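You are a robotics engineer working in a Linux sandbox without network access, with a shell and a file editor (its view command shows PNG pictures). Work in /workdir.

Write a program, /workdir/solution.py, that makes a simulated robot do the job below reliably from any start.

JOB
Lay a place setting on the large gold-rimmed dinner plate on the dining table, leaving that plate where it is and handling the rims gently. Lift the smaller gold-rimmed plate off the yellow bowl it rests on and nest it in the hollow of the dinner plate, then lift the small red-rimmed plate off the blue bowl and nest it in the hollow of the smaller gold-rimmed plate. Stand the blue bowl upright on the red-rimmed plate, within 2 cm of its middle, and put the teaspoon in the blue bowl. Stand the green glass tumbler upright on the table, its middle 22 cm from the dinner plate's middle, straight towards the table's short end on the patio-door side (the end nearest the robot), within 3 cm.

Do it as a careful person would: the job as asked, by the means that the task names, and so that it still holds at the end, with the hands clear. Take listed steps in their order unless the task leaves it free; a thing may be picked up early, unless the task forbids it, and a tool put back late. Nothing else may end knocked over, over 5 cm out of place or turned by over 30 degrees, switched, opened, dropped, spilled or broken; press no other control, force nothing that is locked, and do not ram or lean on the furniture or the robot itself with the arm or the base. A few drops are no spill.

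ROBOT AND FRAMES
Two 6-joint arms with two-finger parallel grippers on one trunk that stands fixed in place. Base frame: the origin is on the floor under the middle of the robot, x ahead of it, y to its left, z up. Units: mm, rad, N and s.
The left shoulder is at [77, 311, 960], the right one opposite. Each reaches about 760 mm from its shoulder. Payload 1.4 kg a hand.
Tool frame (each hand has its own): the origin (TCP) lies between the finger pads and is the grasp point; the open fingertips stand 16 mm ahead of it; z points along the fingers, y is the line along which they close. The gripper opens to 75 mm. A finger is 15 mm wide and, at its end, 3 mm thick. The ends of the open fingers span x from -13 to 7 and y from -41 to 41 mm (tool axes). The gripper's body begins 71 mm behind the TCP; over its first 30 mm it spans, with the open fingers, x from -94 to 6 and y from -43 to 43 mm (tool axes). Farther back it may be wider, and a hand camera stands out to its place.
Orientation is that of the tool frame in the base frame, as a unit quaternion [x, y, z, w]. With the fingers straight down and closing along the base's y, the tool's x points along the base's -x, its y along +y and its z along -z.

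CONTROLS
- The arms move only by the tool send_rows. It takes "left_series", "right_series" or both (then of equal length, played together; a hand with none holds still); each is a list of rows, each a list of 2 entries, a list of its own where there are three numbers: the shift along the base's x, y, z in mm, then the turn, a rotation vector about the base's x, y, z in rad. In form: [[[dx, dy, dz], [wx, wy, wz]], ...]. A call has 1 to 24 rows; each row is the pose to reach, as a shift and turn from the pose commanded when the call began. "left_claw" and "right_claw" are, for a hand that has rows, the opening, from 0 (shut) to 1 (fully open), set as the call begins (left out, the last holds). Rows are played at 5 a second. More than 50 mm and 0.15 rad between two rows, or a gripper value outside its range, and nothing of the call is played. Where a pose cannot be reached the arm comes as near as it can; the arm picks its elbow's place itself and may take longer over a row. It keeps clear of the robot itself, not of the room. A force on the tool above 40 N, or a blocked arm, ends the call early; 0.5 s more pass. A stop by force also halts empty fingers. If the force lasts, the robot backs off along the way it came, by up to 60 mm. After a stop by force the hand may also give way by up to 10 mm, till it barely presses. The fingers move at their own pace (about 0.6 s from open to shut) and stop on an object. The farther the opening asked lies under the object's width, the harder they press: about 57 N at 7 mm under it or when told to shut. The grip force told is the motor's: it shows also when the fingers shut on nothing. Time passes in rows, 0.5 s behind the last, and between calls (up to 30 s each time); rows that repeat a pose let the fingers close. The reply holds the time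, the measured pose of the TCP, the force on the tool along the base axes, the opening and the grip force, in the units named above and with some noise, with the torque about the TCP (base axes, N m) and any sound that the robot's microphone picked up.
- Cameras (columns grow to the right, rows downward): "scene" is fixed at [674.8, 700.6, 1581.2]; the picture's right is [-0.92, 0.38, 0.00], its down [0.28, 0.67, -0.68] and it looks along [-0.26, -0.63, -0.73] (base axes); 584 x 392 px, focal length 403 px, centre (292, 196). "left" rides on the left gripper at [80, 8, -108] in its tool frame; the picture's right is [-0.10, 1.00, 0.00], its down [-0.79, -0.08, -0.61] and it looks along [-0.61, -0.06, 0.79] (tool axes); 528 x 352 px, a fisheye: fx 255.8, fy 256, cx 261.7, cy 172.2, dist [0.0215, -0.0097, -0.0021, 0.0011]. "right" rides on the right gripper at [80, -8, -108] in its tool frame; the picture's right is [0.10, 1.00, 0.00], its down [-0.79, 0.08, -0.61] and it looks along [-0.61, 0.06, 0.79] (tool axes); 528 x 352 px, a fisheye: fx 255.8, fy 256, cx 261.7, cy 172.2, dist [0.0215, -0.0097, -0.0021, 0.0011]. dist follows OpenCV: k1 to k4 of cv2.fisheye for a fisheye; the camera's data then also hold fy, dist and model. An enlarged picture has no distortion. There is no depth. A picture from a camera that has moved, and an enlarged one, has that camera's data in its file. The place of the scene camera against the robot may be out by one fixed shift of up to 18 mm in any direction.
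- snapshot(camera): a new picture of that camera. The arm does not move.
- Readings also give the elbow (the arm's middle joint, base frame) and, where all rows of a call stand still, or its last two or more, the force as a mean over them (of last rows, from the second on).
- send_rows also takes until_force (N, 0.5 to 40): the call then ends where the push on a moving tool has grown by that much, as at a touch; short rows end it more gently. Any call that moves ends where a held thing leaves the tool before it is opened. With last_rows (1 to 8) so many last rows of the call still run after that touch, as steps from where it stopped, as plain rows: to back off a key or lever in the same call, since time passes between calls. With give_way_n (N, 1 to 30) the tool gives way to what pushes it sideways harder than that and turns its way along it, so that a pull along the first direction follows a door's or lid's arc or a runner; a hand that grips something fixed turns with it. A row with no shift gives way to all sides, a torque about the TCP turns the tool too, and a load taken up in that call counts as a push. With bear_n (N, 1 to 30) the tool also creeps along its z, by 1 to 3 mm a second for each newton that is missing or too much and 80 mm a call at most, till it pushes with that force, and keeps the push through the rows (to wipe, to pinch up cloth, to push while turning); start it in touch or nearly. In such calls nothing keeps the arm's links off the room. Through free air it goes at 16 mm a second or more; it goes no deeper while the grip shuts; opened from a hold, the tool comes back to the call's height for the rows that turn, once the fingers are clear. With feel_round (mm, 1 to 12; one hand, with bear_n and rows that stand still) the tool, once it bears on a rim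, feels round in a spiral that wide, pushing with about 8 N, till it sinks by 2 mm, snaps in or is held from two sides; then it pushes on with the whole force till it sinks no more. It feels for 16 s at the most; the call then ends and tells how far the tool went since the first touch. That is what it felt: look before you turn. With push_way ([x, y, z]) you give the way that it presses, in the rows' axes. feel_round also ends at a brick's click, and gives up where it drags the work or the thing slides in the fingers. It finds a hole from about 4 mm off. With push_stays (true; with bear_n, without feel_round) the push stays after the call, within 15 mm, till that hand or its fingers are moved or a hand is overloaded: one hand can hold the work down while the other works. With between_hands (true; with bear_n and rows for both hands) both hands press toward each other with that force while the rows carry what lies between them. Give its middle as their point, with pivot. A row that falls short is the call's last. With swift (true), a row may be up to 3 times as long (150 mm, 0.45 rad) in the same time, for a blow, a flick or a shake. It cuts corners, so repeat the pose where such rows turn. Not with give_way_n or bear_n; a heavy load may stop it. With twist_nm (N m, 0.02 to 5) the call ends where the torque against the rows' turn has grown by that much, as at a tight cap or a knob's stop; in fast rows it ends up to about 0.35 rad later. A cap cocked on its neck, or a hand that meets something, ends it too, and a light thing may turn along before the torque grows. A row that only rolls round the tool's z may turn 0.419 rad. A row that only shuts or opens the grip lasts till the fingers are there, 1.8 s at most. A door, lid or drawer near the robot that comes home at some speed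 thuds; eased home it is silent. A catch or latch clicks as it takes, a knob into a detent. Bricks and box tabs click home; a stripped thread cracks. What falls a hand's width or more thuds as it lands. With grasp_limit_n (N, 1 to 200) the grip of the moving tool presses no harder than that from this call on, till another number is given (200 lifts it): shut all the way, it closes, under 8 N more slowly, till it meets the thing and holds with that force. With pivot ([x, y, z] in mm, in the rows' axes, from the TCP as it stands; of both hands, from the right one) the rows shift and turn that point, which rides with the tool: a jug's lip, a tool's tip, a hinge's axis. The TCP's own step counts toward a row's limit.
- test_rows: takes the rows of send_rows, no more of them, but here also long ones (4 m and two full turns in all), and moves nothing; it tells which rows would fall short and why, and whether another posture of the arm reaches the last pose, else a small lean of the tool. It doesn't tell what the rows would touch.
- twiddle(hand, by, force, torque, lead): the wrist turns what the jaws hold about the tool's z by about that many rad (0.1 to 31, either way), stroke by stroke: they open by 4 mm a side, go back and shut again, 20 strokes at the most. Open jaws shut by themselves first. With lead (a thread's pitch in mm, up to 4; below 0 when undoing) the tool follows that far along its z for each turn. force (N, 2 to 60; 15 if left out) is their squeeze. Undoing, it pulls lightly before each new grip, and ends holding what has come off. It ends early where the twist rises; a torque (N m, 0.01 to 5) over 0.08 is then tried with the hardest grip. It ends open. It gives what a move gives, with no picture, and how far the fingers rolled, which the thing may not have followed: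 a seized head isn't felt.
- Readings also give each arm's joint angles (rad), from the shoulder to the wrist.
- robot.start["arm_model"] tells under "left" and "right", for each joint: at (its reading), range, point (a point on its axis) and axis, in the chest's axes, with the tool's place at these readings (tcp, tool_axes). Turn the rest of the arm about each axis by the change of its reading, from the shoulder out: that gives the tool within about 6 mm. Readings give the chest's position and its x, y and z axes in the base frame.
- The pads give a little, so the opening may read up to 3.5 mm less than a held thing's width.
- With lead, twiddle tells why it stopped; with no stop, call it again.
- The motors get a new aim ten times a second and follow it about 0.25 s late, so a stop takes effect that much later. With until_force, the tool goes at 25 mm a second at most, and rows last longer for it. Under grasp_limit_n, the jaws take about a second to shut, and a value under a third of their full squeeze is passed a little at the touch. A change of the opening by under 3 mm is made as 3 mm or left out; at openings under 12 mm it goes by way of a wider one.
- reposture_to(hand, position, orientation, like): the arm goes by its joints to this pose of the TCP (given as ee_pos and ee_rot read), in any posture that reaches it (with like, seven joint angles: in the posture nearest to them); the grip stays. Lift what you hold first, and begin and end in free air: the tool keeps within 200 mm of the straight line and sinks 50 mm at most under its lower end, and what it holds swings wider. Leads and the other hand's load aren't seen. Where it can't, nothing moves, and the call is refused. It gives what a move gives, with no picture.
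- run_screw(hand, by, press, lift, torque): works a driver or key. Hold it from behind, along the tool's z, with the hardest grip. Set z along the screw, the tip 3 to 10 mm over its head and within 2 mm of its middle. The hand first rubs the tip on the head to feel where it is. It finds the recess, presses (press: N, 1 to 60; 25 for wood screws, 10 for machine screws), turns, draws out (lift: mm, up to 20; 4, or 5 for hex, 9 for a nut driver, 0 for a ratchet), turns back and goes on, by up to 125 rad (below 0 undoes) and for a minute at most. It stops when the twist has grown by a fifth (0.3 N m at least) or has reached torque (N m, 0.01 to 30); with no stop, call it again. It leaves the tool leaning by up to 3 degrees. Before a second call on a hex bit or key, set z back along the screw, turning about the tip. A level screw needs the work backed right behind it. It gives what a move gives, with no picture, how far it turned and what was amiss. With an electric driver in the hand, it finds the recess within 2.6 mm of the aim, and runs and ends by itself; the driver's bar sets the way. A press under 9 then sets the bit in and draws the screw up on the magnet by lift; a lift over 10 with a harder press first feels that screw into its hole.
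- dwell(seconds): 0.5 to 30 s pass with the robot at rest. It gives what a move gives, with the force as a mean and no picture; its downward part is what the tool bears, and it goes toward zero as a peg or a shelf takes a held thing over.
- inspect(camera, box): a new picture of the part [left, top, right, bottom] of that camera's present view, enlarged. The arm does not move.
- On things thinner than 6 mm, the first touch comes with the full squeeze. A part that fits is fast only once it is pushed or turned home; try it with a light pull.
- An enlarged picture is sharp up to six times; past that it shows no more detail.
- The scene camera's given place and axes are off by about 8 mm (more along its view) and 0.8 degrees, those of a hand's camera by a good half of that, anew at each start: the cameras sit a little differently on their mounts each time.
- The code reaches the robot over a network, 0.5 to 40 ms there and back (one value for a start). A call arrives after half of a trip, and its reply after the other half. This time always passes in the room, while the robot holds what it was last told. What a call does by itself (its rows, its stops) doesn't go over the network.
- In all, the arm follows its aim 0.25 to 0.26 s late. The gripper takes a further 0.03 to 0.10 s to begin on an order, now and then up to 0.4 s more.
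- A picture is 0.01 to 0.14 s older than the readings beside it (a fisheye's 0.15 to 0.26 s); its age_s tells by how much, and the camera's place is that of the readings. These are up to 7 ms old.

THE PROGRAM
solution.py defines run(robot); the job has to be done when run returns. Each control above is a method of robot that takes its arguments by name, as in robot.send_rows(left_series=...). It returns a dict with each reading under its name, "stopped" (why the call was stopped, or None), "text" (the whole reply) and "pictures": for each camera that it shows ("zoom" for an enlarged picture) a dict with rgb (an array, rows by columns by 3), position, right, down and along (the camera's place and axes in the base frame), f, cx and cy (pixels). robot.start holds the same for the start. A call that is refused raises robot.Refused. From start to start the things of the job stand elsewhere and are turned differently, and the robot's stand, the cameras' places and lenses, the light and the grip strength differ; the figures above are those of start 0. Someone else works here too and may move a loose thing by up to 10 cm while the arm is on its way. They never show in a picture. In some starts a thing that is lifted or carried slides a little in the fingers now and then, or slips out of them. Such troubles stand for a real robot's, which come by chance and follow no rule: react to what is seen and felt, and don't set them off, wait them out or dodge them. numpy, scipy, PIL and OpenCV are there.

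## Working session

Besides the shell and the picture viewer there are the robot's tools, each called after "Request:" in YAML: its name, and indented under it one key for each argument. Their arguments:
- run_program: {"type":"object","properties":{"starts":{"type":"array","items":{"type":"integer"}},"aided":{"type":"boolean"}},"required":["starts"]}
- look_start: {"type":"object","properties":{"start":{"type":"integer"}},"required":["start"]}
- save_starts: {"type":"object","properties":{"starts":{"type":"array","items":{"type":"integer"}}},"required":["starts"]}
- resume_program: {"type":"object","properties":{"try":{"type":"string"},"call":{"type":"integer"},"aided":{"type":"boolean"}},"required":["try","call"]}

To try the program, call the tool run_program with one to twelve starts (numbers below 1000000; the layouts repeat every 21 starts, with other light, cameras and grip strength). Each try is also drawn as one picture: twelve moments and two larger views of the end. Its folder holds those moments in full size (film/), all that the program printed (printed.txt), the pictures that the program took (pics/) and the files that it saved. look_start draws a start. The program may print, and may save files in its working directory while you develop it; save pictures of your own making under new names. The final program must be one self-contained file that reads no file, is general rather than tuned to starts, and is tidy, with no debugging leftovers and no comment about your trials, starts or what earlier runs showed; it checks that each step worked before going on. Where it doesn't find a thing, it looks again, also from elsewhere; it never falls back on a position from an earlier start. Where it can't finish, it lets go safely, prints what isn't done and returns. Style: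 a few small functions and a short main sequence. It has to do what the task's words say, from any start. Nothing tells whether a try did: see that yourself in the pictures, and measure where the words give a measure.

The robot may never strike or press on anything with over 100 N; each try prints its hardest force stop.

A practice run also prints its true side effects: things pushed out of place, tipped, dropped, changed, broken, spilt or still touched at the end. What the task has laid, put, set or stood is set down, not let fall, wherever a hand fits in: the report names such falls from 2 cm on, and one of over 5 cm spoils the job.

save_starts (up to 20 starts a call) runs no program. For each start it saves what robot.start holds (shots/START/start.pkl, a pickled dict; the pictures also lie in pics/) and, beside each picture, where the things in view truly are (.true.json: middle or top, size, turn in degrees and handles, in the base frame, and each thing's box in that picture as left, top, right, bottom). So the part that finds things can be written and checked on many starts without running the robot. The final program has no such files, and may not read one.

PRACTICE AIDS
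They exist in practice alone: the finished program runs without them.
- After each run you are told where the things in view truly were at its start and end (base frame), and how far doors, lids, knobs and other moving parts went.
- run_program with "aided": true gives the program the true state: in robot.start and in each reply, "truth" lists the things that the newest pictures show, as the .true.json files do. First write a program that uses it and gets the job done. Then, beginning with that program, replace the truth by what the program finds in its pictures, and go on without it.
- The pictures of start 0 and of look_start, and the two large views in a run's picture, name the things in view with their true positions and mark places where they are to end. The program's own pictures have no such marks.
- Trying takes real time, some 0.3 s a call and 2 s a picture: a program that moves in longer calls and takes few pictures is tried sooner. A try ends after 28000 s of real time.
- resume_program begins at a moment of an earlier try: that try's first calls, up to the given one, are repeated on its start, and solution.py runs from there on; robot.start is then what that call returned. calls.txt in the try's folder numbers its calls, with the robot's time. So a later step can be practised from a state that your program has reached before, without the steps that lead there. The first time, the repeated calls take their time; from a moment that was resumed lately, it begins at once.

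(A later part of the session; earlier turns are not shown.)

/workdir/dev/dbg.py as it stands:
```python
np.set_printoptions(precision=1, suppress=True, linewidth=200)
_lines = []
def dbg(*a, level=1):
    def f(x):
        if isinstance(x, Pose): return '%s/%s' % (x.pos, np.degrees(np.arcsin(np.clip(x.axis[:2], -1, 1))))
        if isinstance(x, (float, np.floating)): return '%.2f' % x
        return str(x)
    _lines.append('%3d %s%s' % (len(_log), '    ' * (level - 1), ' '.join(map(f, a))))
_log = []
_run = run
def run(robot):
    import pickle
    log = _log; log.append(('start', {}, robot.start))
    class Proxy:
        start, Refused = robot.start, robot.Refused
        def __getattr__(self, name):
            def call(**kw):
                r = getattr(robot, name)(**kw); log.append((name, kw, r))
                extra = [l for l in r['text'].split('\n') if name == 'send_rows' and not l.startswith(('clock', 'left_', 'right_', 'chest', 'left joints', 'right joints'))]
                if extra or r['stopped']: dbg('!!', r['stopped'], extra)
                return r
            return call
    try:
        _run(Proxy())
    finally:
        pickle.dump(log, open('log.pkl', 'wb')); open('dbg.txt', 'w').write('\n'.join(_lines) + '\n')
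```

```bash
cd /workdir; ls -la . dev runs | head -100; cat dev/build.sh; cat dev/p0_head.py dev/p1_geom.py
```

```text
.:
total 76
drwxr-xr-x  7 agent agent  4096 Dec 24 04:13 .
drwxr-xr-x 22 root  root   4096 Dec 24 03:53 ..
drwxr-xr-x  2 agent agent  4096 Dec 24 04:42 dev
drwxr-xr-x  2 agent agent  4096 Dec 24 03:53 pics
drwxr-xr-x 11 agent agent  4096 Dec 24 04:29 runs
drwxr-xr-x 42 agent agent  4096 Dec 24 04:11 shots
-rw-r--r--  1 agent agent 46322 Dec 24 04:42 solution.py
drwxr-xr-x  3 agent agent  4096 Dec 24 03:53 start0

dev:
total 65500
drwxr-xr-x 2 agent agent     4096 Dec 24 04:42 .
drwxr-xr-x 7 agent agent     4096 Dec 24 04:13 ..
-rw-r--r-- 1 agent agent  1202582 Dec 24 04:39 a.png
-rw-r--r-- 1 agent agent     3311 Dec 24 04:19 arm.py
-rw-r--r-- 1 agent agent  2038587 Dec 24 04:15 b.png
-rwxr-xr-x 1 agent agent      145 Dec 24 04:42 build.sh
-rw-r--r-- 1 agent agent      750 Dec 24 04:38 data.py
-rw-r--r-- 1 agent agent     1153 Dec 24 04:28 dbg.py
-rw-r--r-- 1 agent agent 53589161 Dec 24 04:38 hv.pkl
-rw-r--r-- 1 agent agent     2692 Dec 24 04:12 kin.py
-rw-r--r-- 1 agent agent      420 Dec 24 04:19 logwrap.py
-rw-r--r-- 1 agent agent      710 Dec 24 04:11 ov.py
-rw-r--r-- 1 agent agent  3547015 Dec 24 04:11 ov0.png
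-rw-r--r-- 1 agent agent  3222696 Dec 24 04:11 ov1.png
-rw-r--r-- 1 agent agent  3195748 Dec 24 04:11 ov2.png
-rw-r--r-- 1 agent agent     2287 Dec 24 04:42 p0_head.py
-rw-r--r-- 1 agent agent     2507 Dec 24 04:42 p1_geom.py
-rw-r--r-- 1 agent agent    12419 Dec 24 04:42 p2_vision.py
-rw-r--r-- 1 agent agent     8521 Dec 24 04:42 p3_hand.py
-rw-r--r-- 1 agent agent     9026 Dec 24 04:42 p4_table.py
-rw-r--r-- 1 agent agent    10409 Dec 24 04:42 p5_task.py
-rw-r--r-- 1 agent agent      659 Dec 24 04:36 show.py
-rw-r--r-- 1 agent agent    45191 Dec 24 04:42 sol.py
-rw-r--r-- 1 agent agent    28345 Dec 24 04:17 t1.pkl
-rw-r--r-- 1 agent agent      981 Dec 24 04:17 t1.py
-rw-r--r-- 1 agent agent      995 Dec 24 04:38 t10.py
-rw-r--r-- 1 agent agent      821 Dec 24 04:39 t11.py
-rw-r--r-- 1 agent agent     1186 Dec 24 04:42 t12.py
-rw-r--r-- 1 agent agent      907 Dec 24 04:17 t2.py
-rw-r--r-- 1 agent agent     1444 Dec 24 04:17 t3.py
-rw-r--r-- 1 agent agent      884 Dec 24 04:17 t4.py
-rw-r--r-- 1 agent agent     3416 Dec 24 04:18 t5.py
-rw-r--r-- 1 agent agent     1056 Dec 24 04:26 t6.py
-rw-r--r-- 1 agent agent    10215 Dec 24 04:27 t7.pkl
-rw-r--r-- 1 agent agent     3822 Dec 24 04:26 t7.py
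-rw-r--r-- 1 agent agent     1002 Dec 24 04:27 t8.py
-rw-r--r-- 1 agent agent     1773 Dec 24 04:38 t9.py
-rw-r--r-- 1 agent agent     9683 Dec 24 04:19 va.py
-rw-r--r-- 1 agent agent     6372 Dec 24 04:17 vis.py
-rw-r--r-- 1 agent agent     3210 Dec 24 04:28 x1.py

runs:
total 44
drwxr-xr-x 11 agent agent 4096 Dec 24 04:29 .
drwxr-xr-x  7 agent agent 4096 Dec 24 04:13 ..
drwxr-xr-x  4 agent agent 4096 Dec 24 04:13 003_start2
drwxr-xr-x  4 agent agent 4096 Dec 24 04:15 004_start2
drwxr-xr-x  4 agent agent 4096 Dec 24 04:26 005_start1
drwxr-xr-x  4 agent agent 4096 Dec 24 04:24 005_start12
drwxr-xr-x  4 agent agent 4096 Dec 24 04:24 005_start14
drwxr-xr-x  4 agent agent 4096 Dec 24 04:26 005_start4
drwxr-xr-x  4 agent agent 4096 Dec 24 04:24 005_start5
drwxr-xr-x  4 agent agent 4096 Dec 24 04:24 005_start7
drwxr-xr-x  4 agent agent 4096 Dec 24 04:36 006_start2
#!/bin/bash
cd /workdir; cat dev/p[0-5]*.py > dev/sol.py; echo 'def dbg(*a,**k): pass' >> dev/sol.py
cat dev/p[0-5]*.py dev/dbg.py > solution.py
"""Lays a place setting: two plates, the bowl and the teaspoon on the dinner plate, the tumbler beside it.

Lengths are in mm. A thing's pose is the middle of its foot, with z up through it.
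"""
import itertools
from collections import namedtuple

import cv2
import numpy as np
from scipy.optimize import least_squares
from scipy.spatial.transform import Rotation

UP = np.array([0.0, 0.0, 1.0])
TABLE = 770.0
BEAM_FRONT, BEAM_TOP = 145, 865  # the beam that carries the arms
BARRED = 1000  # the cost of a pose that must not be used

GOLD, RED, BLUE, GREEN = (0.5, 0.5, -1), (1, -0.8, -0.2), (-0.7, -0.3, 1), (-0.7, 1, -0.3)

# floor: height of the hollow. ring: radius and height of the circle where the white inside meets the coloured rim.
Thing = namedtuple("Thing", "name radius height floor colour ring")
DINNER = Thing("dinner plate", 130, 21.2, 7, GOLD, (113.1, 15.9))
DESSERT = Thing("smaller gold-rimmed plate", 100, 16.6, 7, GOLD, (87, 12.5))
SIDE = Thing("red-rimmed plate", 85, 15.3, 7, RED, (73.8, 11.5))
BOWL = Thing("blue bowl", 72, 63.5, 8, BLUE, (69.5, 63))
YELLOW = Thing("yellow bowl", 65, 81, 8, GOLD, (62.5, 80.5))
SPOON = Thing("teaspoon", 68, 7, 0, None, None)
GLASS = Thing("green tumbler", 30, 85, 0, GREEN, None)
GLASS_FOOT = 25.5

# Outlines of the spoon's handle and head; x runs from its middle towards the head.
_ALONG, _ROUND = np.linspace(28, -67.5, 96), np.linspace(-2.9, 2.9, 100)
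_HALF_WIDTH = np.interp(_ALONG, [-67.5, -59, -35, 8], [0, 6.3, 5.8, 2.8])
SPOON_PARTS = (np.c_[np.r_[_ALONG, _ALONG[::-1]], np.r_[_HALF_WIDTH, -_HALF_WIDTH[::-1]], np.full(192, 2)],
               np.c_[48 + 19.5 * np.cos(_ROUND), 13 * np.sin(_ROUND), np.full(100, 6.5)])
SPOON_MARGIN = 88 * np.cos(1.08 * _ROUND) + 1j * (28 + 8 * np.cos(_ROUND)) * np.sin(1.08 * _ROUND)

# Outline of one open finger in tool axes, as straight pieces.
FINGER = np.array([[[6.2, 40.2, 13.9], [6.6, 44.1, -9.1]], [[6.7, 45.3, -14.2], [8.7, 59.1, -53]],
                   [[-48.1, 39.4, -35.6], [-16.7, 37.6, 1.9]], [[5.1, 38.6, 16], [5.5, 39.4, 16]]])
TIP = np.array([-1.0, 0.0, 16.0])
FULL_OPENING = 75.0
ROWS_PER_RAD = np.array([14, 14, 10, 7, 7, 7])  # for each joint, so that no row gets too long


class Setback(Exception):
    """A step did not work out; it may be tried again."""


# ---------------------------------------------------------------- geometry

def unit(v):
    v = np.asarray(v, float)
    return v / np.maximum(np.linalg.norm(v, axis=-1, keepdims=True), 1e-12)


def turn(vector):
    return cv2.Rodrigues(np.asarray(vector, float))[0]


def turn_vector(matrix):
    return cv2.Rodrigues(np.ascontiguousarray(matrix))[0].ravel()


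def turn_between(a, b):
    axis = np.cross(a, b)
    return turn(unit(axis) * np.arctan2(np.linalg.norm(axis), np.dot(a, b)))


def tilt_of(axis):
    return np.degrees(np.arccos(np.clip(axis[2], -1, 1)))


def apart(a, b):
    """Distance as seen from above."""
    return np.hypot(a[0] - b[0], a[1] - b[1])


def in_reach(places):
    """Whether places lie on the stretch of table that the arms can work on."""
    return (np.abs(places[..., 0] - 480) < 320) & (np.abs(places[..., 1]) < 500)


def circle(radius, height, count):
    a = np.linspace(0, 2 * np.pi, count, endpoint=False)
    return np.column_stack([radius * np.cos(a), radius * np.sin(a), np.full(count, height)])


def attitude(heading, pitch, roll=0):
    """Tool axes with the fingers along heading, pitch below level; at roll 0 they close sideways (degrees)."""
    heading, pitch, roll = np.radians([heading, pitch, roll])
    return turn(heading * UP) @ turn([0, np.pi / 2 + pitch, 0]) @ turn(roll * UP)


class Pose:
    """A place and a set of axes; a @ b chains two poses, a(points) carries points."""

    def __init__(self, pos=(0, 0, 0), rot=np.eye(3)):
        self.pos, self.rot = np.array(pos, float), np.array(rot, float)

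    def __matmul__(self, other):
        return Pose(self(other.pos), self.rot @ other.rot)

    def __call__(self, points):
        return np.asarray(points) @ self.rot.T + self.pos

    @property
    def axis(self):
        return self.rot[:, 2]

    def inverse(self):
        return Pose(-self.pos @ self.rot, self.rot.T)

    def moved(self, shift=(0, 0, 0), vector=(0, 0, 0)):
        return Pose(self.pos + shift, turn(vector) @ self.rot)

    def step_to(self, other):
        return other.pos - self.pos, turn_vector(other.rot @ self.rot.T)

    def backed(self, distance):
        return self.moved(-distance * self.axis)

    def turned_about(self, point, vector):
        return Pose(point + turn(vector) @ (self.pos - point), turn(vector) @ self.rot)

    def towards(self, other, part):
        shift, vector = self.step_to(other)
        return self.moved(part * shift, part * vector)


MIDDLE = Pose([480, 0, TABLE])
```

```bash
cd /workdir; cat dev/p2_vision.py
```

```text
# ---------------------------------------------------------------- seeing

# seen: how much of the outline the picture bears out (0 to 1). doubt: covariance of the shift and the lean.
Sighting = namedtuple("Sighting", "pose seen doubt", defaults=(None, 0, None))


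class View:
    """A picture with the pose (x right, y down, z ahead) and the lens of its camera."""

    def __init__(self, picture, camera=None):
        self.rgb = picture["rgb"].astype(np.float32)
        axes = Rotation.from_matrix([picture["right"], picture["down"], picture["along"]])
        self.camera = camera or Pose(picture["position"], axes.as_matrix().T)
        self.focal = np.array([picture["f"], picture.get("fy", picture["f"])])
        self.middle = np.array([picture["cx"], picture["cy"]]) - 0.5
        self.angles = np.linspace(0, 1.5, 1500)
        if picture.get("model") == "fisheye":
            self.radii = self.angles * np.polyval([*picture["dist"][::-1], 1], self.angles ** 2)
        else:
            self.radii = np.tan(self.angles)

    def pixels(self, points):
        v = self.camera.inverse()(points)
        angle = np.arctan2(np.linalg.norm(v[..., :2], axis=-1), v[..., 2])
        return unit(v[..., :2]) * np.interp(angle, self.angles, self.radii)[..., None] * self.focal + self.middle

    def rays(self, pixels):
        v = (pixels - self.middle) / self.focal
        angle = np.interp(np.linalg.norm(v, axis=-1), self.radii, self.angles)[..., None]
        return np.concatenate([unit(v) * np.sin(angle), np.cos(angle)], -1) @ self.camera.rot.T

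    def tone(self, colour):
        return self.rgb @ np.float32(colour)

    def tint(self, colour):
        """How much of the colour each pixel has, whatever its brightness."""
        return self.tone(colour) / (self.rgb.max(2) + 20)


def sample(image, pixels):
    flat = pixels.reshape(-1, pixels.shape[-2], 2).astype(np.float32)
    values = cv2.remap(image, flat, None, cv2.INTER_LINEAR, borderMode=cv2.BORDER_CONSTANT, borderValue=[np.nan] * 3)
    return values.reshape(pixels.shape[:-1] + image.shape[2:])


def across(spots):
    """Unit normals of a line of pixels."""
    return unit(np.gradient(spots, axis=-2) @ [[0, 1], [-1, 0]])


def edges(image, spots, normals, reach):
    """Where along each normal the image rises most steeply, and by how much."""
    steps = np.arange(-reach - 2, reach + 2.1, 0.5)
    line = sample(image, spots[:, None] + steps[:, None] * normals[:, None])
    rise = np.nan_to_num(line[:, 6:] - line[:, :-6] + line[:, 4:-2] - line[:, 2:-4])
    best = rise[:, 1:-1].argmax(1) + 1
    before, peak, after = (rise[np.arange(len(spots)), best + k] for k in (-1, 0, 1))
    offset = steps[best + 3] + 0.25 * np.clip((after - before) / np.maximum(2 * peak - before - after, 1e-6), -1, 1)
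    return spots + offset[:, None] * normals, peak * (peak >= before) * (peak >= after)


def fit_outline(outline, x, spread, found, normals, good, slack):
    """The parameters x, of about this spread around 0, that lay outline(x) on the good found edge points."""
    def misfit(x):
        off = ((outline(x) - found) * normals).sum(1)[good] / slack
        return np.r_[np.sign(off) * np.sqrt(np.log1p(off ** 2)), x / spread]
    fit = least_squares(misfit, x, x_scale=spread, max_nfev=15)
    return fit.x, np.sum(np.abs(fit.fun[:-len(x)]) < 1.2) / len(found), np.linalg.inv(fit.jac.T @ fit.jac)


def changed(pose, x):
    """The pose shifted by x[:3] and leant by x[3:]."""
    return pose.moved(x[:3], [x[3], x[4], 0])


def circle_on_rays(rays, radius):
    """Centre (from the camera) and normal of the most level circle of this radius that the rays touch."""
    frame = turn_between(UP, unit(rays.mean(0)))
    v = rays @ frame
    (x, y), sizes, angle = cv2.fitEllipseDirect(np.float32(1000 * v[:, :2] / np.maximum(v[:, 2:], 0.1)))
    a, b = np.fmax(sizes, 1)
    to_unit = np.diag([2 / a, 2 / b, 1]) @ turn(-np.radians(angle) * UP) @ [[1000, 0, -x], [0, 1000, -y], [0, 0, 1]]
    (l3, l2, l1), e = np.linalg.eigh(np.nan_to_num(to_unit.T @ np.diag([1, 1, -1]) @ to_unit))
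    ahead = frame @ e[:, 0] * np.sign(e[2, 0]) * np.sqrt((l2 - l3) / (l1 - l3 + 1e-9))
    aside = frame @ e[:, 2] * np.sqrt((l1 - l2) / (l1 - l3 + 1e-9))
    aside *= -np.sign(aside[2])
    return radius / np.sqrt(max(-l1 * l3, 1e-9)) * (l3 * aside + l1 * ahead), -(aside + ahead)


def circle_guesses(view, tint, radius, height):
    """Poses of a round thing whose circle at this height runs along some edge of the picture."""
    smooth = np.clip(128 + 200 * cv2.GaussianBlur(tint, (0, 0), 1), 0, 255).astype(np.uint8)
    for chain in cv2.findContours(cv2.Canny(smooth, 20, 45, L2gradient=True), cv2.RETR_LIST, cv2.CHAIN_APPROX_NONE)[0]:
        rays, length = view.rays(chain[:, 0]), len(chain)
        while length > 70:
            for first in range(0, len(rays) - length + 1, length // 2):
                centre, normal = circle_on_rays(rays[first:first + length], radius)
                if normal[2] > 0.6:
                    yield Pose(view.camera.pos + centre - height * normal, turn_between(UP, normal))
            length //= 2


def find_dish(view, dish, plausible, guess=None):
    """Finds a plate or bowl by the edge between its white inside and its coloured rim."""
    tint, tone = view.tint(dish.colour), view.tone(dish.colour)
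    ring, rim = circle(*dish.ring, 120), circle(max(dish.ring[0] + 2, 0.97 * dish.radius), dish.height, 120)

    def support(pose):
        spots = view.pixels(pose(ring[::3]))
        return np.clip(edges(tint, spots, across(spots), 2)[1], 0, 0.3).mean()

    def refine(pose):
        def outline(x):
            return view.pixels(changed(pose, x)(ring))
        x = np.zeros(5)
        for reach in (8, 4, 2, 2):
            spots = outline(x)
            normals = across(spots)
            found, peak = edges(tint, spots, normals, reach)
            rim_shows = ((view.pixels(changed(pose, x)(rim)) - spots) * normals).sum(1) > 1.2
            good = rim_shows & (peak > max(0.08, 0.3 * np.percentile(peak, 85)))
            found = edges(tone, found, normals, 1)[0] - 0.15 * normals
            x, seen, doubt = fit_outline(outline, x, np.array([100, 100, 100, 1, 1]), found, normals, good, reach / 4)
        return Sighting(changed(pose, x), seen, doubt)

    guesses = sorted(filter(plausible, circle_guesses(view, tint, *dish.ring)), key=support)[-5:]
    fits = map(refine, guesses + ([guess] if guess else []))
    return max((fit for fit in fits if plausible(fit.pose)), key=lambda fit: fit.seen, default=Sighting())


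def silhouette(view, pose, corners, count):
    """Points of a convex body, in its own axes, that are evenly spread along its silhouette."""
    spots = view.pixels(pose(corners))
    hull = cv2.convexHull(np.float32(spots), returnPoints=False).ravel()
    hull = np.r_[hull, hull[0]]
    run = np.r_[0, np.cumsum(np.linalg.norm(np.diff(spots[hull], axis=0), axis=1))]
    return np.column_stack([np.interp(np.linspace(0, run[-1], count), run, c) for c in corners[hull].T])


def find_glass(view, around, reach, lean=0.001):
    """Pose of the tumbler near a pose, from its green silhouette, and the part of that silhouette seen."""
    places = around(np.mgrid[-reach:reach + 1:7, -reach:reach + 1:7, 0:1].reshape(3, -1).T)
    aside = unit(np.cross(places - view.camera.pos, around.axis))
    ahead = np.cross(around.axis, aside)
    tint = cv2.GaussianBlur(view.tint(GREEN), (0, 0), 0.7)
    green = np.clip((tint - np.median(tint) - 0.02) / 0.1, 0, 1)

    def greenness(offsets):
        points = np.stack([places + a * aside + b * ahead + c * around.axis for a, b, c in offsets], 1)
        return np.nan_to_num(sample(green, view.pixels(points))).mean(1)

    inside = greenness(itertools.product((-18, 0, 18), (-10, 10), (15, 45, 80)))
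    outside = greenness([*itertools.product((-40, 40), [0], (15, 45, 80)), (0, 45, 90), (0, -40, 0)])
    start, x = Pose(places[((inside - outside) * in_reach(places)).argmax()], around.rot), np.zeros(5)
    corners = np.vstack([circle(GLASS_FOOT, 3, 40), circle(GLASS.radius, GLASS.height, 40)])
    scale = view.focal[0] / np.linalg.norm(start.pos - view.camera.pos)

    def outline(x):
        return view.pixels(changed(start, x)(points))

    for slack in (8, 5, 3, 3):
        points = silhouette(view, changed(start, x), corners, 80)
        normals = across(outline(x))
        found, peak = edges(green, outline(x), normals, np.clip(round(slack * scale), 2, 30))
        x, seen, doubt = fit_outline(outline, x, np.array([50, 50, 2 + 100 * lean, lean, lean]), found, normals,
                              peak > 0.25, max(0.8, slack * scale / 3))
    return Sighting(changed(start, x), seen, doubt)


def edge_field(view, plane, reach, step):
    """Edge directions (doubled angles, as complex numbers of length up to 1) on a square of a plane."""
    ticks = np.arange(-reach, reach + step, step)
    spots = view.pixels(plane(np.dstack([*np.meshgrid(ticks, ticks), np.zeros((len(ticks),) * 2)])))
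    light = np.log(cv2.GaussianBlur(view.rgb, (0, 0), 0.7) + 10)
    field = 0
    for mix in ((0.33, 0.33, 0.33), (-1, -1, 2)):
        down, right = np.gradient(cv2.GaussianBlur(sample(light @ np.float32(mix), spots), (0, 0), 0.7), step)
        field = field + np.nan_to_num(right + 1j * down) ** 2
    return ticks, field / (np.abs(field) + 0.012 ** 2)


def mean_along(field, line, weights):
    """For every cell of a field, the weighted mean along a line (cells as complex numbers) laid around it."""
    half = int(np.abs(line).max()) + 1
    kernel = np.zeros((2 * half + 1,) * 2, np.float32)
    np.add.at(kernel, tuple(np.rint([line.imag, line.real]).astype(int) + half), weights / len(line))
    return cv2.filter2D(np.float32(field), -1, kernel, borderType=cv2.BORDER_CONSTANT)


def match_spoon(view, plane, reach, step, headings, wary):
    """The pose in a plane at which the edges run best along the spoon's outline, and how well (up to 1).

    With wary, sharp edges around the outline count against it.
    """
    ticks, field = edge_field(view, plane, reach + 75, step)
    eye = unit(plane.inverse()(view.camera.pos))
    best = -1, None
    for heading in np.radians(headings):
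        score = np.exp(-4 * wary * mean_along(np.abs(field) ** 4, SPOON_MARGIN * np.exp(1j * heading) / step, 1))
        for part in SPOON_PARTS:
            line = (part @ turn(heading * UP).T - part[:, 2:] * eye / max(eye[2], 0.5)) @ [1, 1j, 0] / step
            facing = -np.exp(2j * np.angle(np.gradient(line)))
            score *= np.maximum(mean_along(field.real, line, facing.real) + mean_along(field.imag, line, facing.imag), 0)
        _, top, _, (column, row) = cv2.minMaxLoc(score)
        if top > best[0]:
            best = top, plane @ Pose([ticks[column], ticks[row], 0], turn(heading * UP))
    return best[1], np.sqrt(best[0])


def find_spoon(view, around, reach):
    """Pose of the spoon (x towards its head) in the plane of a pose near it, and how well it matches."""
    rough, match = match_spoon(view, around, reach, 1.6, range(0, 360, 4), True)
    return Sighting(match_spoon(view, rough, 5, 0.6, range(-5, 6), False)[0], match)


def find_mount(view, grey):
    """The hand camera's true pose in tool axes, from the outline of the open fingers."""
    points = np.linspace(FINGER[:, 0], FINGER[:, 1], 8, axis=1)
    points = np.concatenate([points[:, ::-1], points * [1, -1, 1]])

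    def mount(x):
        return view.camera @ Pose(x[:3], turn(x[3:]))

    def pieces(x):
        return view.pixels((view.camera @ mount(x).inverse())(points))

    def outline(x):
        return pieces(x).reshape(-1, 2)

    def best_shift(depth):
        spots = outline(np.r_[0, 0, depth, 0, 0, 0]) + shifts[:, None]
        contrast = np.nan_to_num(sample(grey, spots + 2 * normals) - sample(grey, spots - 2 * normals))
        score = np.clip(contrast, -20, 40).mean(1)
        return score.max(), np.r_[-0.5 * shifts[score.argmax()], depth, 0, 0, 0]

    shifts = np.mgrid[-24:25, -24:25].reshape(2, -1).T
    normals = across(pieces(np.zeros(6))).reshape(-1, 2)
    x = max(map(best_shift, range(-36, 37, 3)), key=lambda b: b[0])[1]
    for reach in (4, 3, 2, 2):
        found, peak = edges(grey, outline(x), normals, reach)
        x, seen, _ = fit_outline(outline, x, np.array([6, 6, 20, 0.003, 0.003, 0.01]), found, normals, peak > 25, reach / 4)
    return mount(x), seen
```

```bash
cd /workdir; cat dev/p3_hand.py dev/p4_table.py
```

```text
# ---------------------------------------------------------------- moving

class Chain:
    """Kinematics of one arm: a swivel, three joints that bend in its plane, a sideways joint and a roll."""

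    def __init__(self, start, side):
        model = {key: np.array(value, float) for key, value in start["arm_model"][side].items()}
        base, shoulder, _, elbow, wrist, sideways, rolling = model["point"] + start["chest position"]
        tool = Pose(model["tcp"] + start["chest position"], model["tool_axes"].T)
        knuckle = rolling + tool.axis * ((sideways - rolling) @ tool.axis)
        self.base, self.shoulder = np.r_[base[:2], shoulder[2]], apart(base, shoulder)
        self.knuckle = tool.inverse()(knuckle)
        self.links = np.linalg.norm([elbow - shoulder, wrist - elbow, knuckle - wrist], axis=1)
        self.limits = model["range"][[0, 1, 3, 4, 5, 6]].T
        self.limits[:, 2] += np.arccos(unit(elbow - shoulder) @ unit(wrist - elbow)) - model["at"][3]
        self.limits[:, 4] -= np.pi / 2

    def forward(self, joints):
        """The tool's pose, the places of elbow, wrist and knuckle, and the axes of the last three joints."""
        swivel, leans = turn(joints[0] * UP), np.cumsum(joints[1:4])
        links = self.links[:, None] * np.column_stack([np.sin(leans), np.zeros(3), np.cos(leans)])
        places = self.base + (np.cumsum(links, axis=0) + [self.shoulder, 0, 0]) @ swivel.T
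        bent = swivel @ turn([0, leans[2], 0])
        rot = bent @ turn([joints[4], 0, 0]) @ turn(joints[5] * UP)
        return Pose(places[2] - rot @ self.knuckle, rot), places, np.array([bent[:, 1], bent[:, 0], rot[:, 2]])

    def inverse(self, pose):
        """The joint angles for a pose, whether within their limits or not."""
        x, y, z = pose(self.knuckle) - self.base
        swivel = np.arctan2(y, x)
        rot = turn(-swivel * UP) @ pose.rot
        lean = np.arctan2(rot[0, 2], rot[2, 2]) % (2 * np.pi)
        upper, fore, last = self.links
        out, up = np.hypot(x, y) - self.shoulder - last * np.sin(lean), z - last * np.cos(lean)
        elbow = np.arccos(np.clip((out ** 2 + up ** 2 - upper ** 2 - fore ** 2) / (2 * upper * fore), -1, 1))
        shoulder = np.arctan2(out, up) - np.arctan2(fore * np.sin(elbow), upper + fore * np.cos(elbow))
        return np.array([swivel, shoulder, elbow, lean - shoulder - elbow,
                         -np.arcsin(np.clip(rot[1, 2], -1, 1)), np.arctan2(rot[1, 0], rot[1, 1])])

    def slack(self, joints):
        """Degrees left till a joint is at its end or the arm is stretched."""
        return np.degrees(min(*(joints - self.limits[0]), *(self.limits[1] - joints), joints[2] - 0.2))


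class Hand:
    """One arm. Its pose is the reading plus the errors that its pictures of known things reveal."""

    def __init__(self, robot, side):
        self.robot, self.side, self.outward = robot, side, 1 if side == "left" else -1
        self.chain = Chain(robot.start, side)
        self.errors = np.zeros(6)  # a shift, then the play of the last three joints
        self.doubt = np.diag([30, 30, 15, 0.06, 0.06, 0.06]) ** 2
        self.read(robot.start)
        self.sighted_at = self.joints
        self.mount = self.reading.inverse() @ View(robot.start["pictures"][side]).camera

    def read(self, reply):
        self.reading = Pose(reply[f"{self.side}_ee_pos"], Rotation.from_quat(reply[f"{self.side}_ee_rot"]).as_matrix())
        self.joints = self.chain.inverse(self.reading)
        self.width = reply[f"{self.side}_gripper_width"]
        self.force = np.array(reply[f"{self.side}_wrist_force"])  # DBG

    @property
    def pose(self):
        return self.corrected(self.reading, self.joints)

    def corrected(self, pose, joints, sign=1):
        return pose.moved(sign * self.errors[:3], sign * self.errors[3:] @ self.chain.forward(joints)[2])

    def joints_for(self, pose):
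        return self.chain.inverse(self.corrected(pose, self.chain.inverse(pose), -1))

    def learn(self, sighting, true_pose):
        """Updates the errors, as a Kalman filter, from where the hand's camera saw a thing of known pose."""
        change = min(1, np.abs(self.joints - self.sighted_at).sum())
        self.doubt += change * np.diag([3, 3, 3, 0.008, 0.008, 0.008]) ** 2
        self.sighted_at, axes = self.joints, self.chain.forward(self.joints)[2]
        effect = np.block([[np.eye(3), np.cross(axes, sighting.pose.pos - self.pose.pos).T],
                           [np.zeros((2, 3)), axes.T[:2]]])
        miss = np.r_[true_pose.pos - sighting.pose.pos, np.cross(sighting.pose.axis, true_pose.axis)[:2]]
        noise = 4 * sighting.doubt + np.diag([0.7, 0.7, 0.7, 0.005, 0.005]) ** 2
        weight = np.linalg.inv(effect @ self.doubt @ effect.T + noise)
        dbg('learn', self.side, 'miss', miss[:3], np.degrees(miss[3:]), 'seen', sighting.seen, 'sd', np.sqrt(np.diag(noise))[:3], 'chi', miss @ weight @ miss, level=2)
        if miss @ weight @ miss > 40:
            return False
        gain = self.doubt @ effect.T @ weight
        self.errors += gain @ miss
        self.doubt -= gain @ effect @ self.doubt
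        return True

    def look(self):
        return View(self.robot.snapshot(camera=self.side)["pictures"][self.side], self.pose @ self.mount)

    def spheres(self, pose, joints, opening):
        """Balls (x, y, z, radius) that cover the fingers, and others that cover the rest of hand and forearm."""
        fingers = [(x, side * (opening / 2 + thick - 3), z, 3) for side in (-1, 1) for z, thick, back in
                   ((12, 4, -8), (-11, 8, -25), (-35, 17, -48), (-58, 25, -88)) for x in (4, back / 2, back)]
        body = [(x, y, -77, 10) for x in (-86, -44, -2) for y in (-38, 0, 38)]
        body += [(-44, 0, z, 31) for z in (-105, -140, -175)] + [(-85, 0, -100, 18), (20, 0, -112, 8), (50, 0, -114, 8)]
        body += [(87, 8 * self.outward, -117, 22)]
        fingers, body = (np.c_[pose(part[:, :3]), part[:, 3]] for part in (np.array(fingers), np.array(body)))
        _, (elbow, wrist, knuckle), axes = self.chain.forward(joints)
        arm = np.vstack([np.linspace(elbow, wrist, 5), knuckle - 68 * axes[1]]) + self.errors[:3]
        return fingers, np.vstack([body, np.c_[arm, np.full(len(arm), 45)]])

    def send(self, steps, opening=None, **options):
        """Plays rows of shifts and turns; tells why they stopped early, if they did."""
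        if opening is not None:
            options[f"{self.side}_claw"] = float(np.clip(opening / FULL_OPENING, 0, 1))
        options[f"{self.side}_series"] = np.array(steps, float).tolist()
        reply = self.robot.send_rows(**options)
        self.read(reply)
        return reply["stopped"]

    def shift(self, shift, vector=(0, 0, 0), pace=25, **options):
        """Moves straight by a shift and a turn, at pace mm a row, setting off and arriving softly."""
        step = np.array([shift, vector], float)
        length = max(np.linalg.norm(step, axis=1) * [1, 300])
        if length > 700:
            return self.shift(*step / 2, pace, **options) or self.shift(*step / 2, pace, **options)
        time = np.linspace(0, 1, min(24, 2 + int(length / pace)) + 1)[1:]
        return self.send([step * (t - 0.08 * np.sin(2 * np.pi * t)) for t in time], **options)

    def go(self, goal, within=3, tries=4, **options):
        """Moves straight to a pose, then makes up for what the soft joints leave over."""
        for _ in range(tries):
            stopped = self.shift(*self.pose.step_to(goal), **options)
            shift, vector = self.pose.step_to(goal)
            dbg('go', shift, np.degrees(vector), self.force, self.width, stopped, level=3)
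            if stopped or np.hypot(np.linalg.norm(shift), 80 * np.linalg.norm(vector)) < within:
                break
        return stopped

    def swing(self, joints, **options):
        """Moves by the joints, which keeps every pose on the way within reach."""
        for calls_left in range(1 + int(np.abs(joints - self.joints) @ ROWS_PER_RAD / 20), 0, -1):
            way = (joints - self.joints) / calls_left
            parts = np.linspace(0, 1, min(24, 3 + int(np.abs(way) @ ROWS_PER_RAD)) + 1)
            first, *poses = (self.chain.forward(self.joints + part * way)[0] for part in parts)
            if self.send([first.step_to(pose) for pose in poses], **options):
                raise Setback(f"the {self.side} arm met something on its way")

    def grip(self, opening, **options):
        self.send(np.zeros((4, 2, 3)), opening, **options)


# ---------------------------------------------------------------- the table and what is on it

class Table:
    """Keeps track of the things, in the frame of the levelled scene camera, and moves the hands between them."""

    def __init__(self, robot):
        self.robot = robot
        self.left, self.right = self.hands = Hand(robot, "left"), Hand(robot, "right")
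        self.scene = View(robot.start["pictures"]["scene"])
        self.where = {}

    def view(self, place=None, reach=0):
        """A picture of the scene camera, whole or enlarged around a place."""
        if place is not None:
            spots = self.scene.pixels(place + np.vstack([circle(reach, height, 16) for height in (-10, 90)]))
            size = np.array(self.scene.rgb.shape[1::-1])
            low, high = np.clip(spots.min(0), 0, size), np.clip(spots.max(0), 0, size)
            if min(high - low) > 30:
                reply = self.robot.inspect(camera="scene", box=[int(v) for v in (*low, *high)])
                return View(reply["pictures"]["zoom"], self.scene.camera)
        return View(self.robot.snapshot(camera="scene")["pictures"]["scene"], self.scene.camera)

    def spot(self, thing, view, around, reach, rise=100):
        """Looks for a thing in a picture, within reach of a pose; notes and gives its pose if it is there."""
        def plausible(pose):
            top = TABLE + 45 if thing in (DINNER, YELLOW) else around.pos[2] + rise
            return apart(pose.pos, around.pos) < reach and TABLE - 45 < pose.pos[2] < top

        if thing is SPOON:
            found, enough = find_spoon(view, around, min(reach, 300)), 0.56
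        elif thing is GLASS:
            found, enough = find_glass(view, around, reach), 0.45
        else:
            found, enough = find_dish(view, thing, plausible, around), 0.4
        dbg('spot', thing.name, found.pose, found.seen, level=2)
        if found.seen < enough:
            return None
        self.where[thing] = found.pose
        return found.pose

    def glance(self, thing):
        """Looks for a thing with the scene camera: where it was, then around there, then all over the table."""
        for reach in (25, 130, 600):
            if reach == 600:
                found = self.spot(thing, self.view(), MIDDLE, reach, rise=125)
            elif thing in self.where:
                last = self.where[thing]
                found = self.spot(thing, self.view(last.pos, thing.radius + reach), last, reach, rise=30)
            else:
                continue
            if found and reach > 25:
                return self.spot(thing, self.view(found.pos, thing.radius + 25), found, 25, rise=30) or found
            if found:
                return found
        return None

    def locate(self, thing):
        """Finds a thing, if need be with the arms out of the way or with their own cameras."""
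        if self.glance(thing):
            return self.where[thing]
        for hand in self.hands:
            self.park(hand)
        if self.glance(thing):
            return self.where[thing]
        for hand in self.hands:
            for lookout in lookouts(hand):
                self.travel(hand, lookout)
                if self.spot(thing, self.sight(hand), Pose([*lookout.pos[:2] + [80, 0], TABLE]), 400):
                    self.park(hand)
                    return self.where[thing]
            self.park(hand)
        raise Setback(f"the {thing.name} is nowhere to be seen")

    def sight(self, hand, view=None):
        """Corrects the hand's pose by the plates that both it and the scene camera see; gives its picture."""
        view = view or hand.look()
        plates = [p for p in (DINNER, DESSERT, SIDE) if p in self.where and not self.covered(p)]
        for plate in sorted(plates, key=lambda p: apart(self.where[p].pos, hand.pose.pos))[1::-1]:
            true = self.glance(plate)
            if true:
                reach = 30 + 0.25 * np.linalg.norm(true.pos - view.camera.pos)
                found = find_dish(view, plate, lambda pose: np.linalg.norm(pose.pos - true.pos) < reach, true)
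                if found.seen > 0.3:
                    hand.learn(found, true)
                    view.camera = hand.pose @ hand.mount
        dbg('sight', hand.side, hand.errors[:3], np.degrees(hand.errors[3:]), np.sqrt(np.diag(hand.doubt)) * [1, 1, 1, 57, 57, 57])
        return view

    def covered(self, plate):
        return plate is DESSERT and SIDE in self.where and apart(self.where[SIDE].pos, self.where[DESSERT].pos) < 60

    def survey(self):
        """Levels the scene camera on the plates, finds the things, and sets up the hands' cameras."""
        for hand in self.hands:
            hand.shift([-20, 0, 80])
            self.park(hand)
        dinner = self.locate(DINNER)
        level = turn_between(dinner.axis, UP)
        self.scene.camera = Pose([*dinner.pos[:2], TABLE], level) @ Pose(-dinner.pos) @ self.scene.camera
        self.where = {DINNER: Pose([*dinner.pos[:2], TABLE])}
        for thing in (DESSERT, SIDE, GLASS):
            self.glance(thing)
        for hand in self.hands:
            self.set_up(hand)
            self.park(hand)

    def set_up(self, hand):
        """Finds how the hand's camera sits and how the arm errs, from several pictures of fingers and plates."""
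        given, greys = hand.mount, []
        for lookout in lookouts(hand):
            self.travel(hand, lookout)
            view = hand.look()
            greys.append(view.rgb.mean(2))
            view.camera = given
            mount, seen = find_mount(view, np.mean(greys, axis=0))
            dbg('mount', hand.side, (given.inverse() @ mount).pos, seen)
            if seen > 0.7:
                hand.mount = mount
            view.camera = hand.pose @ hand.mount
            self.sight(hand, view)
            if len(greys) > 1 and seen > 0.85 and hand.doubt[0, 0] < 25:
                return

    def gaps(self, balls, spare=()):
        """How far the balls stay from each thing, leaving out the spare ones."""
        gaps = []
        for thing, pose in self.where.items():
            if thing not in spare:
                out = np.linalg.norm(balls[:, :2] - pose.pos[:2], axis=1) - thing.radius
                over = balls[:, 2] - pose(circle(thing.radius, thing.height, 8))[:, 2].max()
                outside = np.hypot(np.maximum(out, 0), np.maximum(over, 0)) + np.minimum(np.maximum(out, over), 0)
                gaps.append(np.min(outside - balls[:, 3]))
        return gaps

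    def risk(self, hand, pose, opening, near=(), joints=None):
        """The cost of a pose of the hand: 0 with room all round, BARRED and more if out of reach or in collision.

        The fingers may come close to the near things; the first of these is the one to be held.
        """
        joints = hand.joints_for(pose) if joints is None else joints
        slack = hand.chain.slack(joints)
        if slack < 0:
            return BARRED - slack
        fingers, body = hand.spheres(pose, joints, opening)
        beam = np.maximum(body[:, 0] - hand.errors[0] - BEAM_FRONT, body[:, 2] - BEAM_TOP) - body[:, 3]
        cloth = body[:, 2] - body[:, 3] - TABLE
        gaps = self.gaps(fingers, near) + self.gaps(body, near[:1]) + [beam.min(), 3 * cloth.min(), 2 * slack]
        return crowding(gaps)

    def travel(self, hand, goal, opening=FULL_OPENING, near=()):
        """Takes the empty hand to about a pose, rising over what is in the way."""
        def route(height):
            poses = [Pose([*p.pos[:2], height], p.rot) for p in (hand.pose, goal) if p.pos[2] < height - 15] + [goal]
            return [np.clip(hand.joints_for(p), *(hand.chain.limits + [[0.03], [-0.03]])) for p in poses]

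        def crowded(stops):
            way = np.vstack([np.linspace(a, b, 10) for a, b in zip([hand.joints] + stops, stops)])
            parts = [hand.spheres(hand.corrected(hand.chain.forward(q)[0], q), q, opening) for q in way]
            balls = np.vstack([part for pair in parts for part in pair])
            return crowding(self.gaps(balls) + [np.min(balls[:, 2] - balls[:, 3]) - TABLE])

        routes = [route(TABLE + height) for height in (0, 140, 190, 240, 290)]
        for stop in min(enumerate(routes), key=lambda r: 2 * r[0] + crowded(r[1]))[1]:
            hand.swing(stop, opening=opening)

    def park(self, hand):
        home = Pose([230, 350 * hand.outward, TABLE + 230] + hand.errors[:3], attitude(15 * hand.outward, 85))
        if np.linalg.norm(hand.pose.pos - home.pos) > 40:
            self.travel(hand, home)


def crowding(gaps):
    gaps = np.array(gaps)
    return np.sum(np.maximum(30 - gaps, 0) ** 2 / 15 + BARRED * (gaps < 0))


def lookouts(hand):
    """Poses from which a hand's camera overlooks its side of the table."""
    return [Pose([x, y * hand.outward, TABLE + z], attitude(heading * hand.outward, pitch)) for x, y, z, heading, pitch in
            ((330, 230, 230, -25, 88), (380, 130, 210, -25, 72), (260, 130, 220, -20, 95), (300, 330, 230, 0, 92))]
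```

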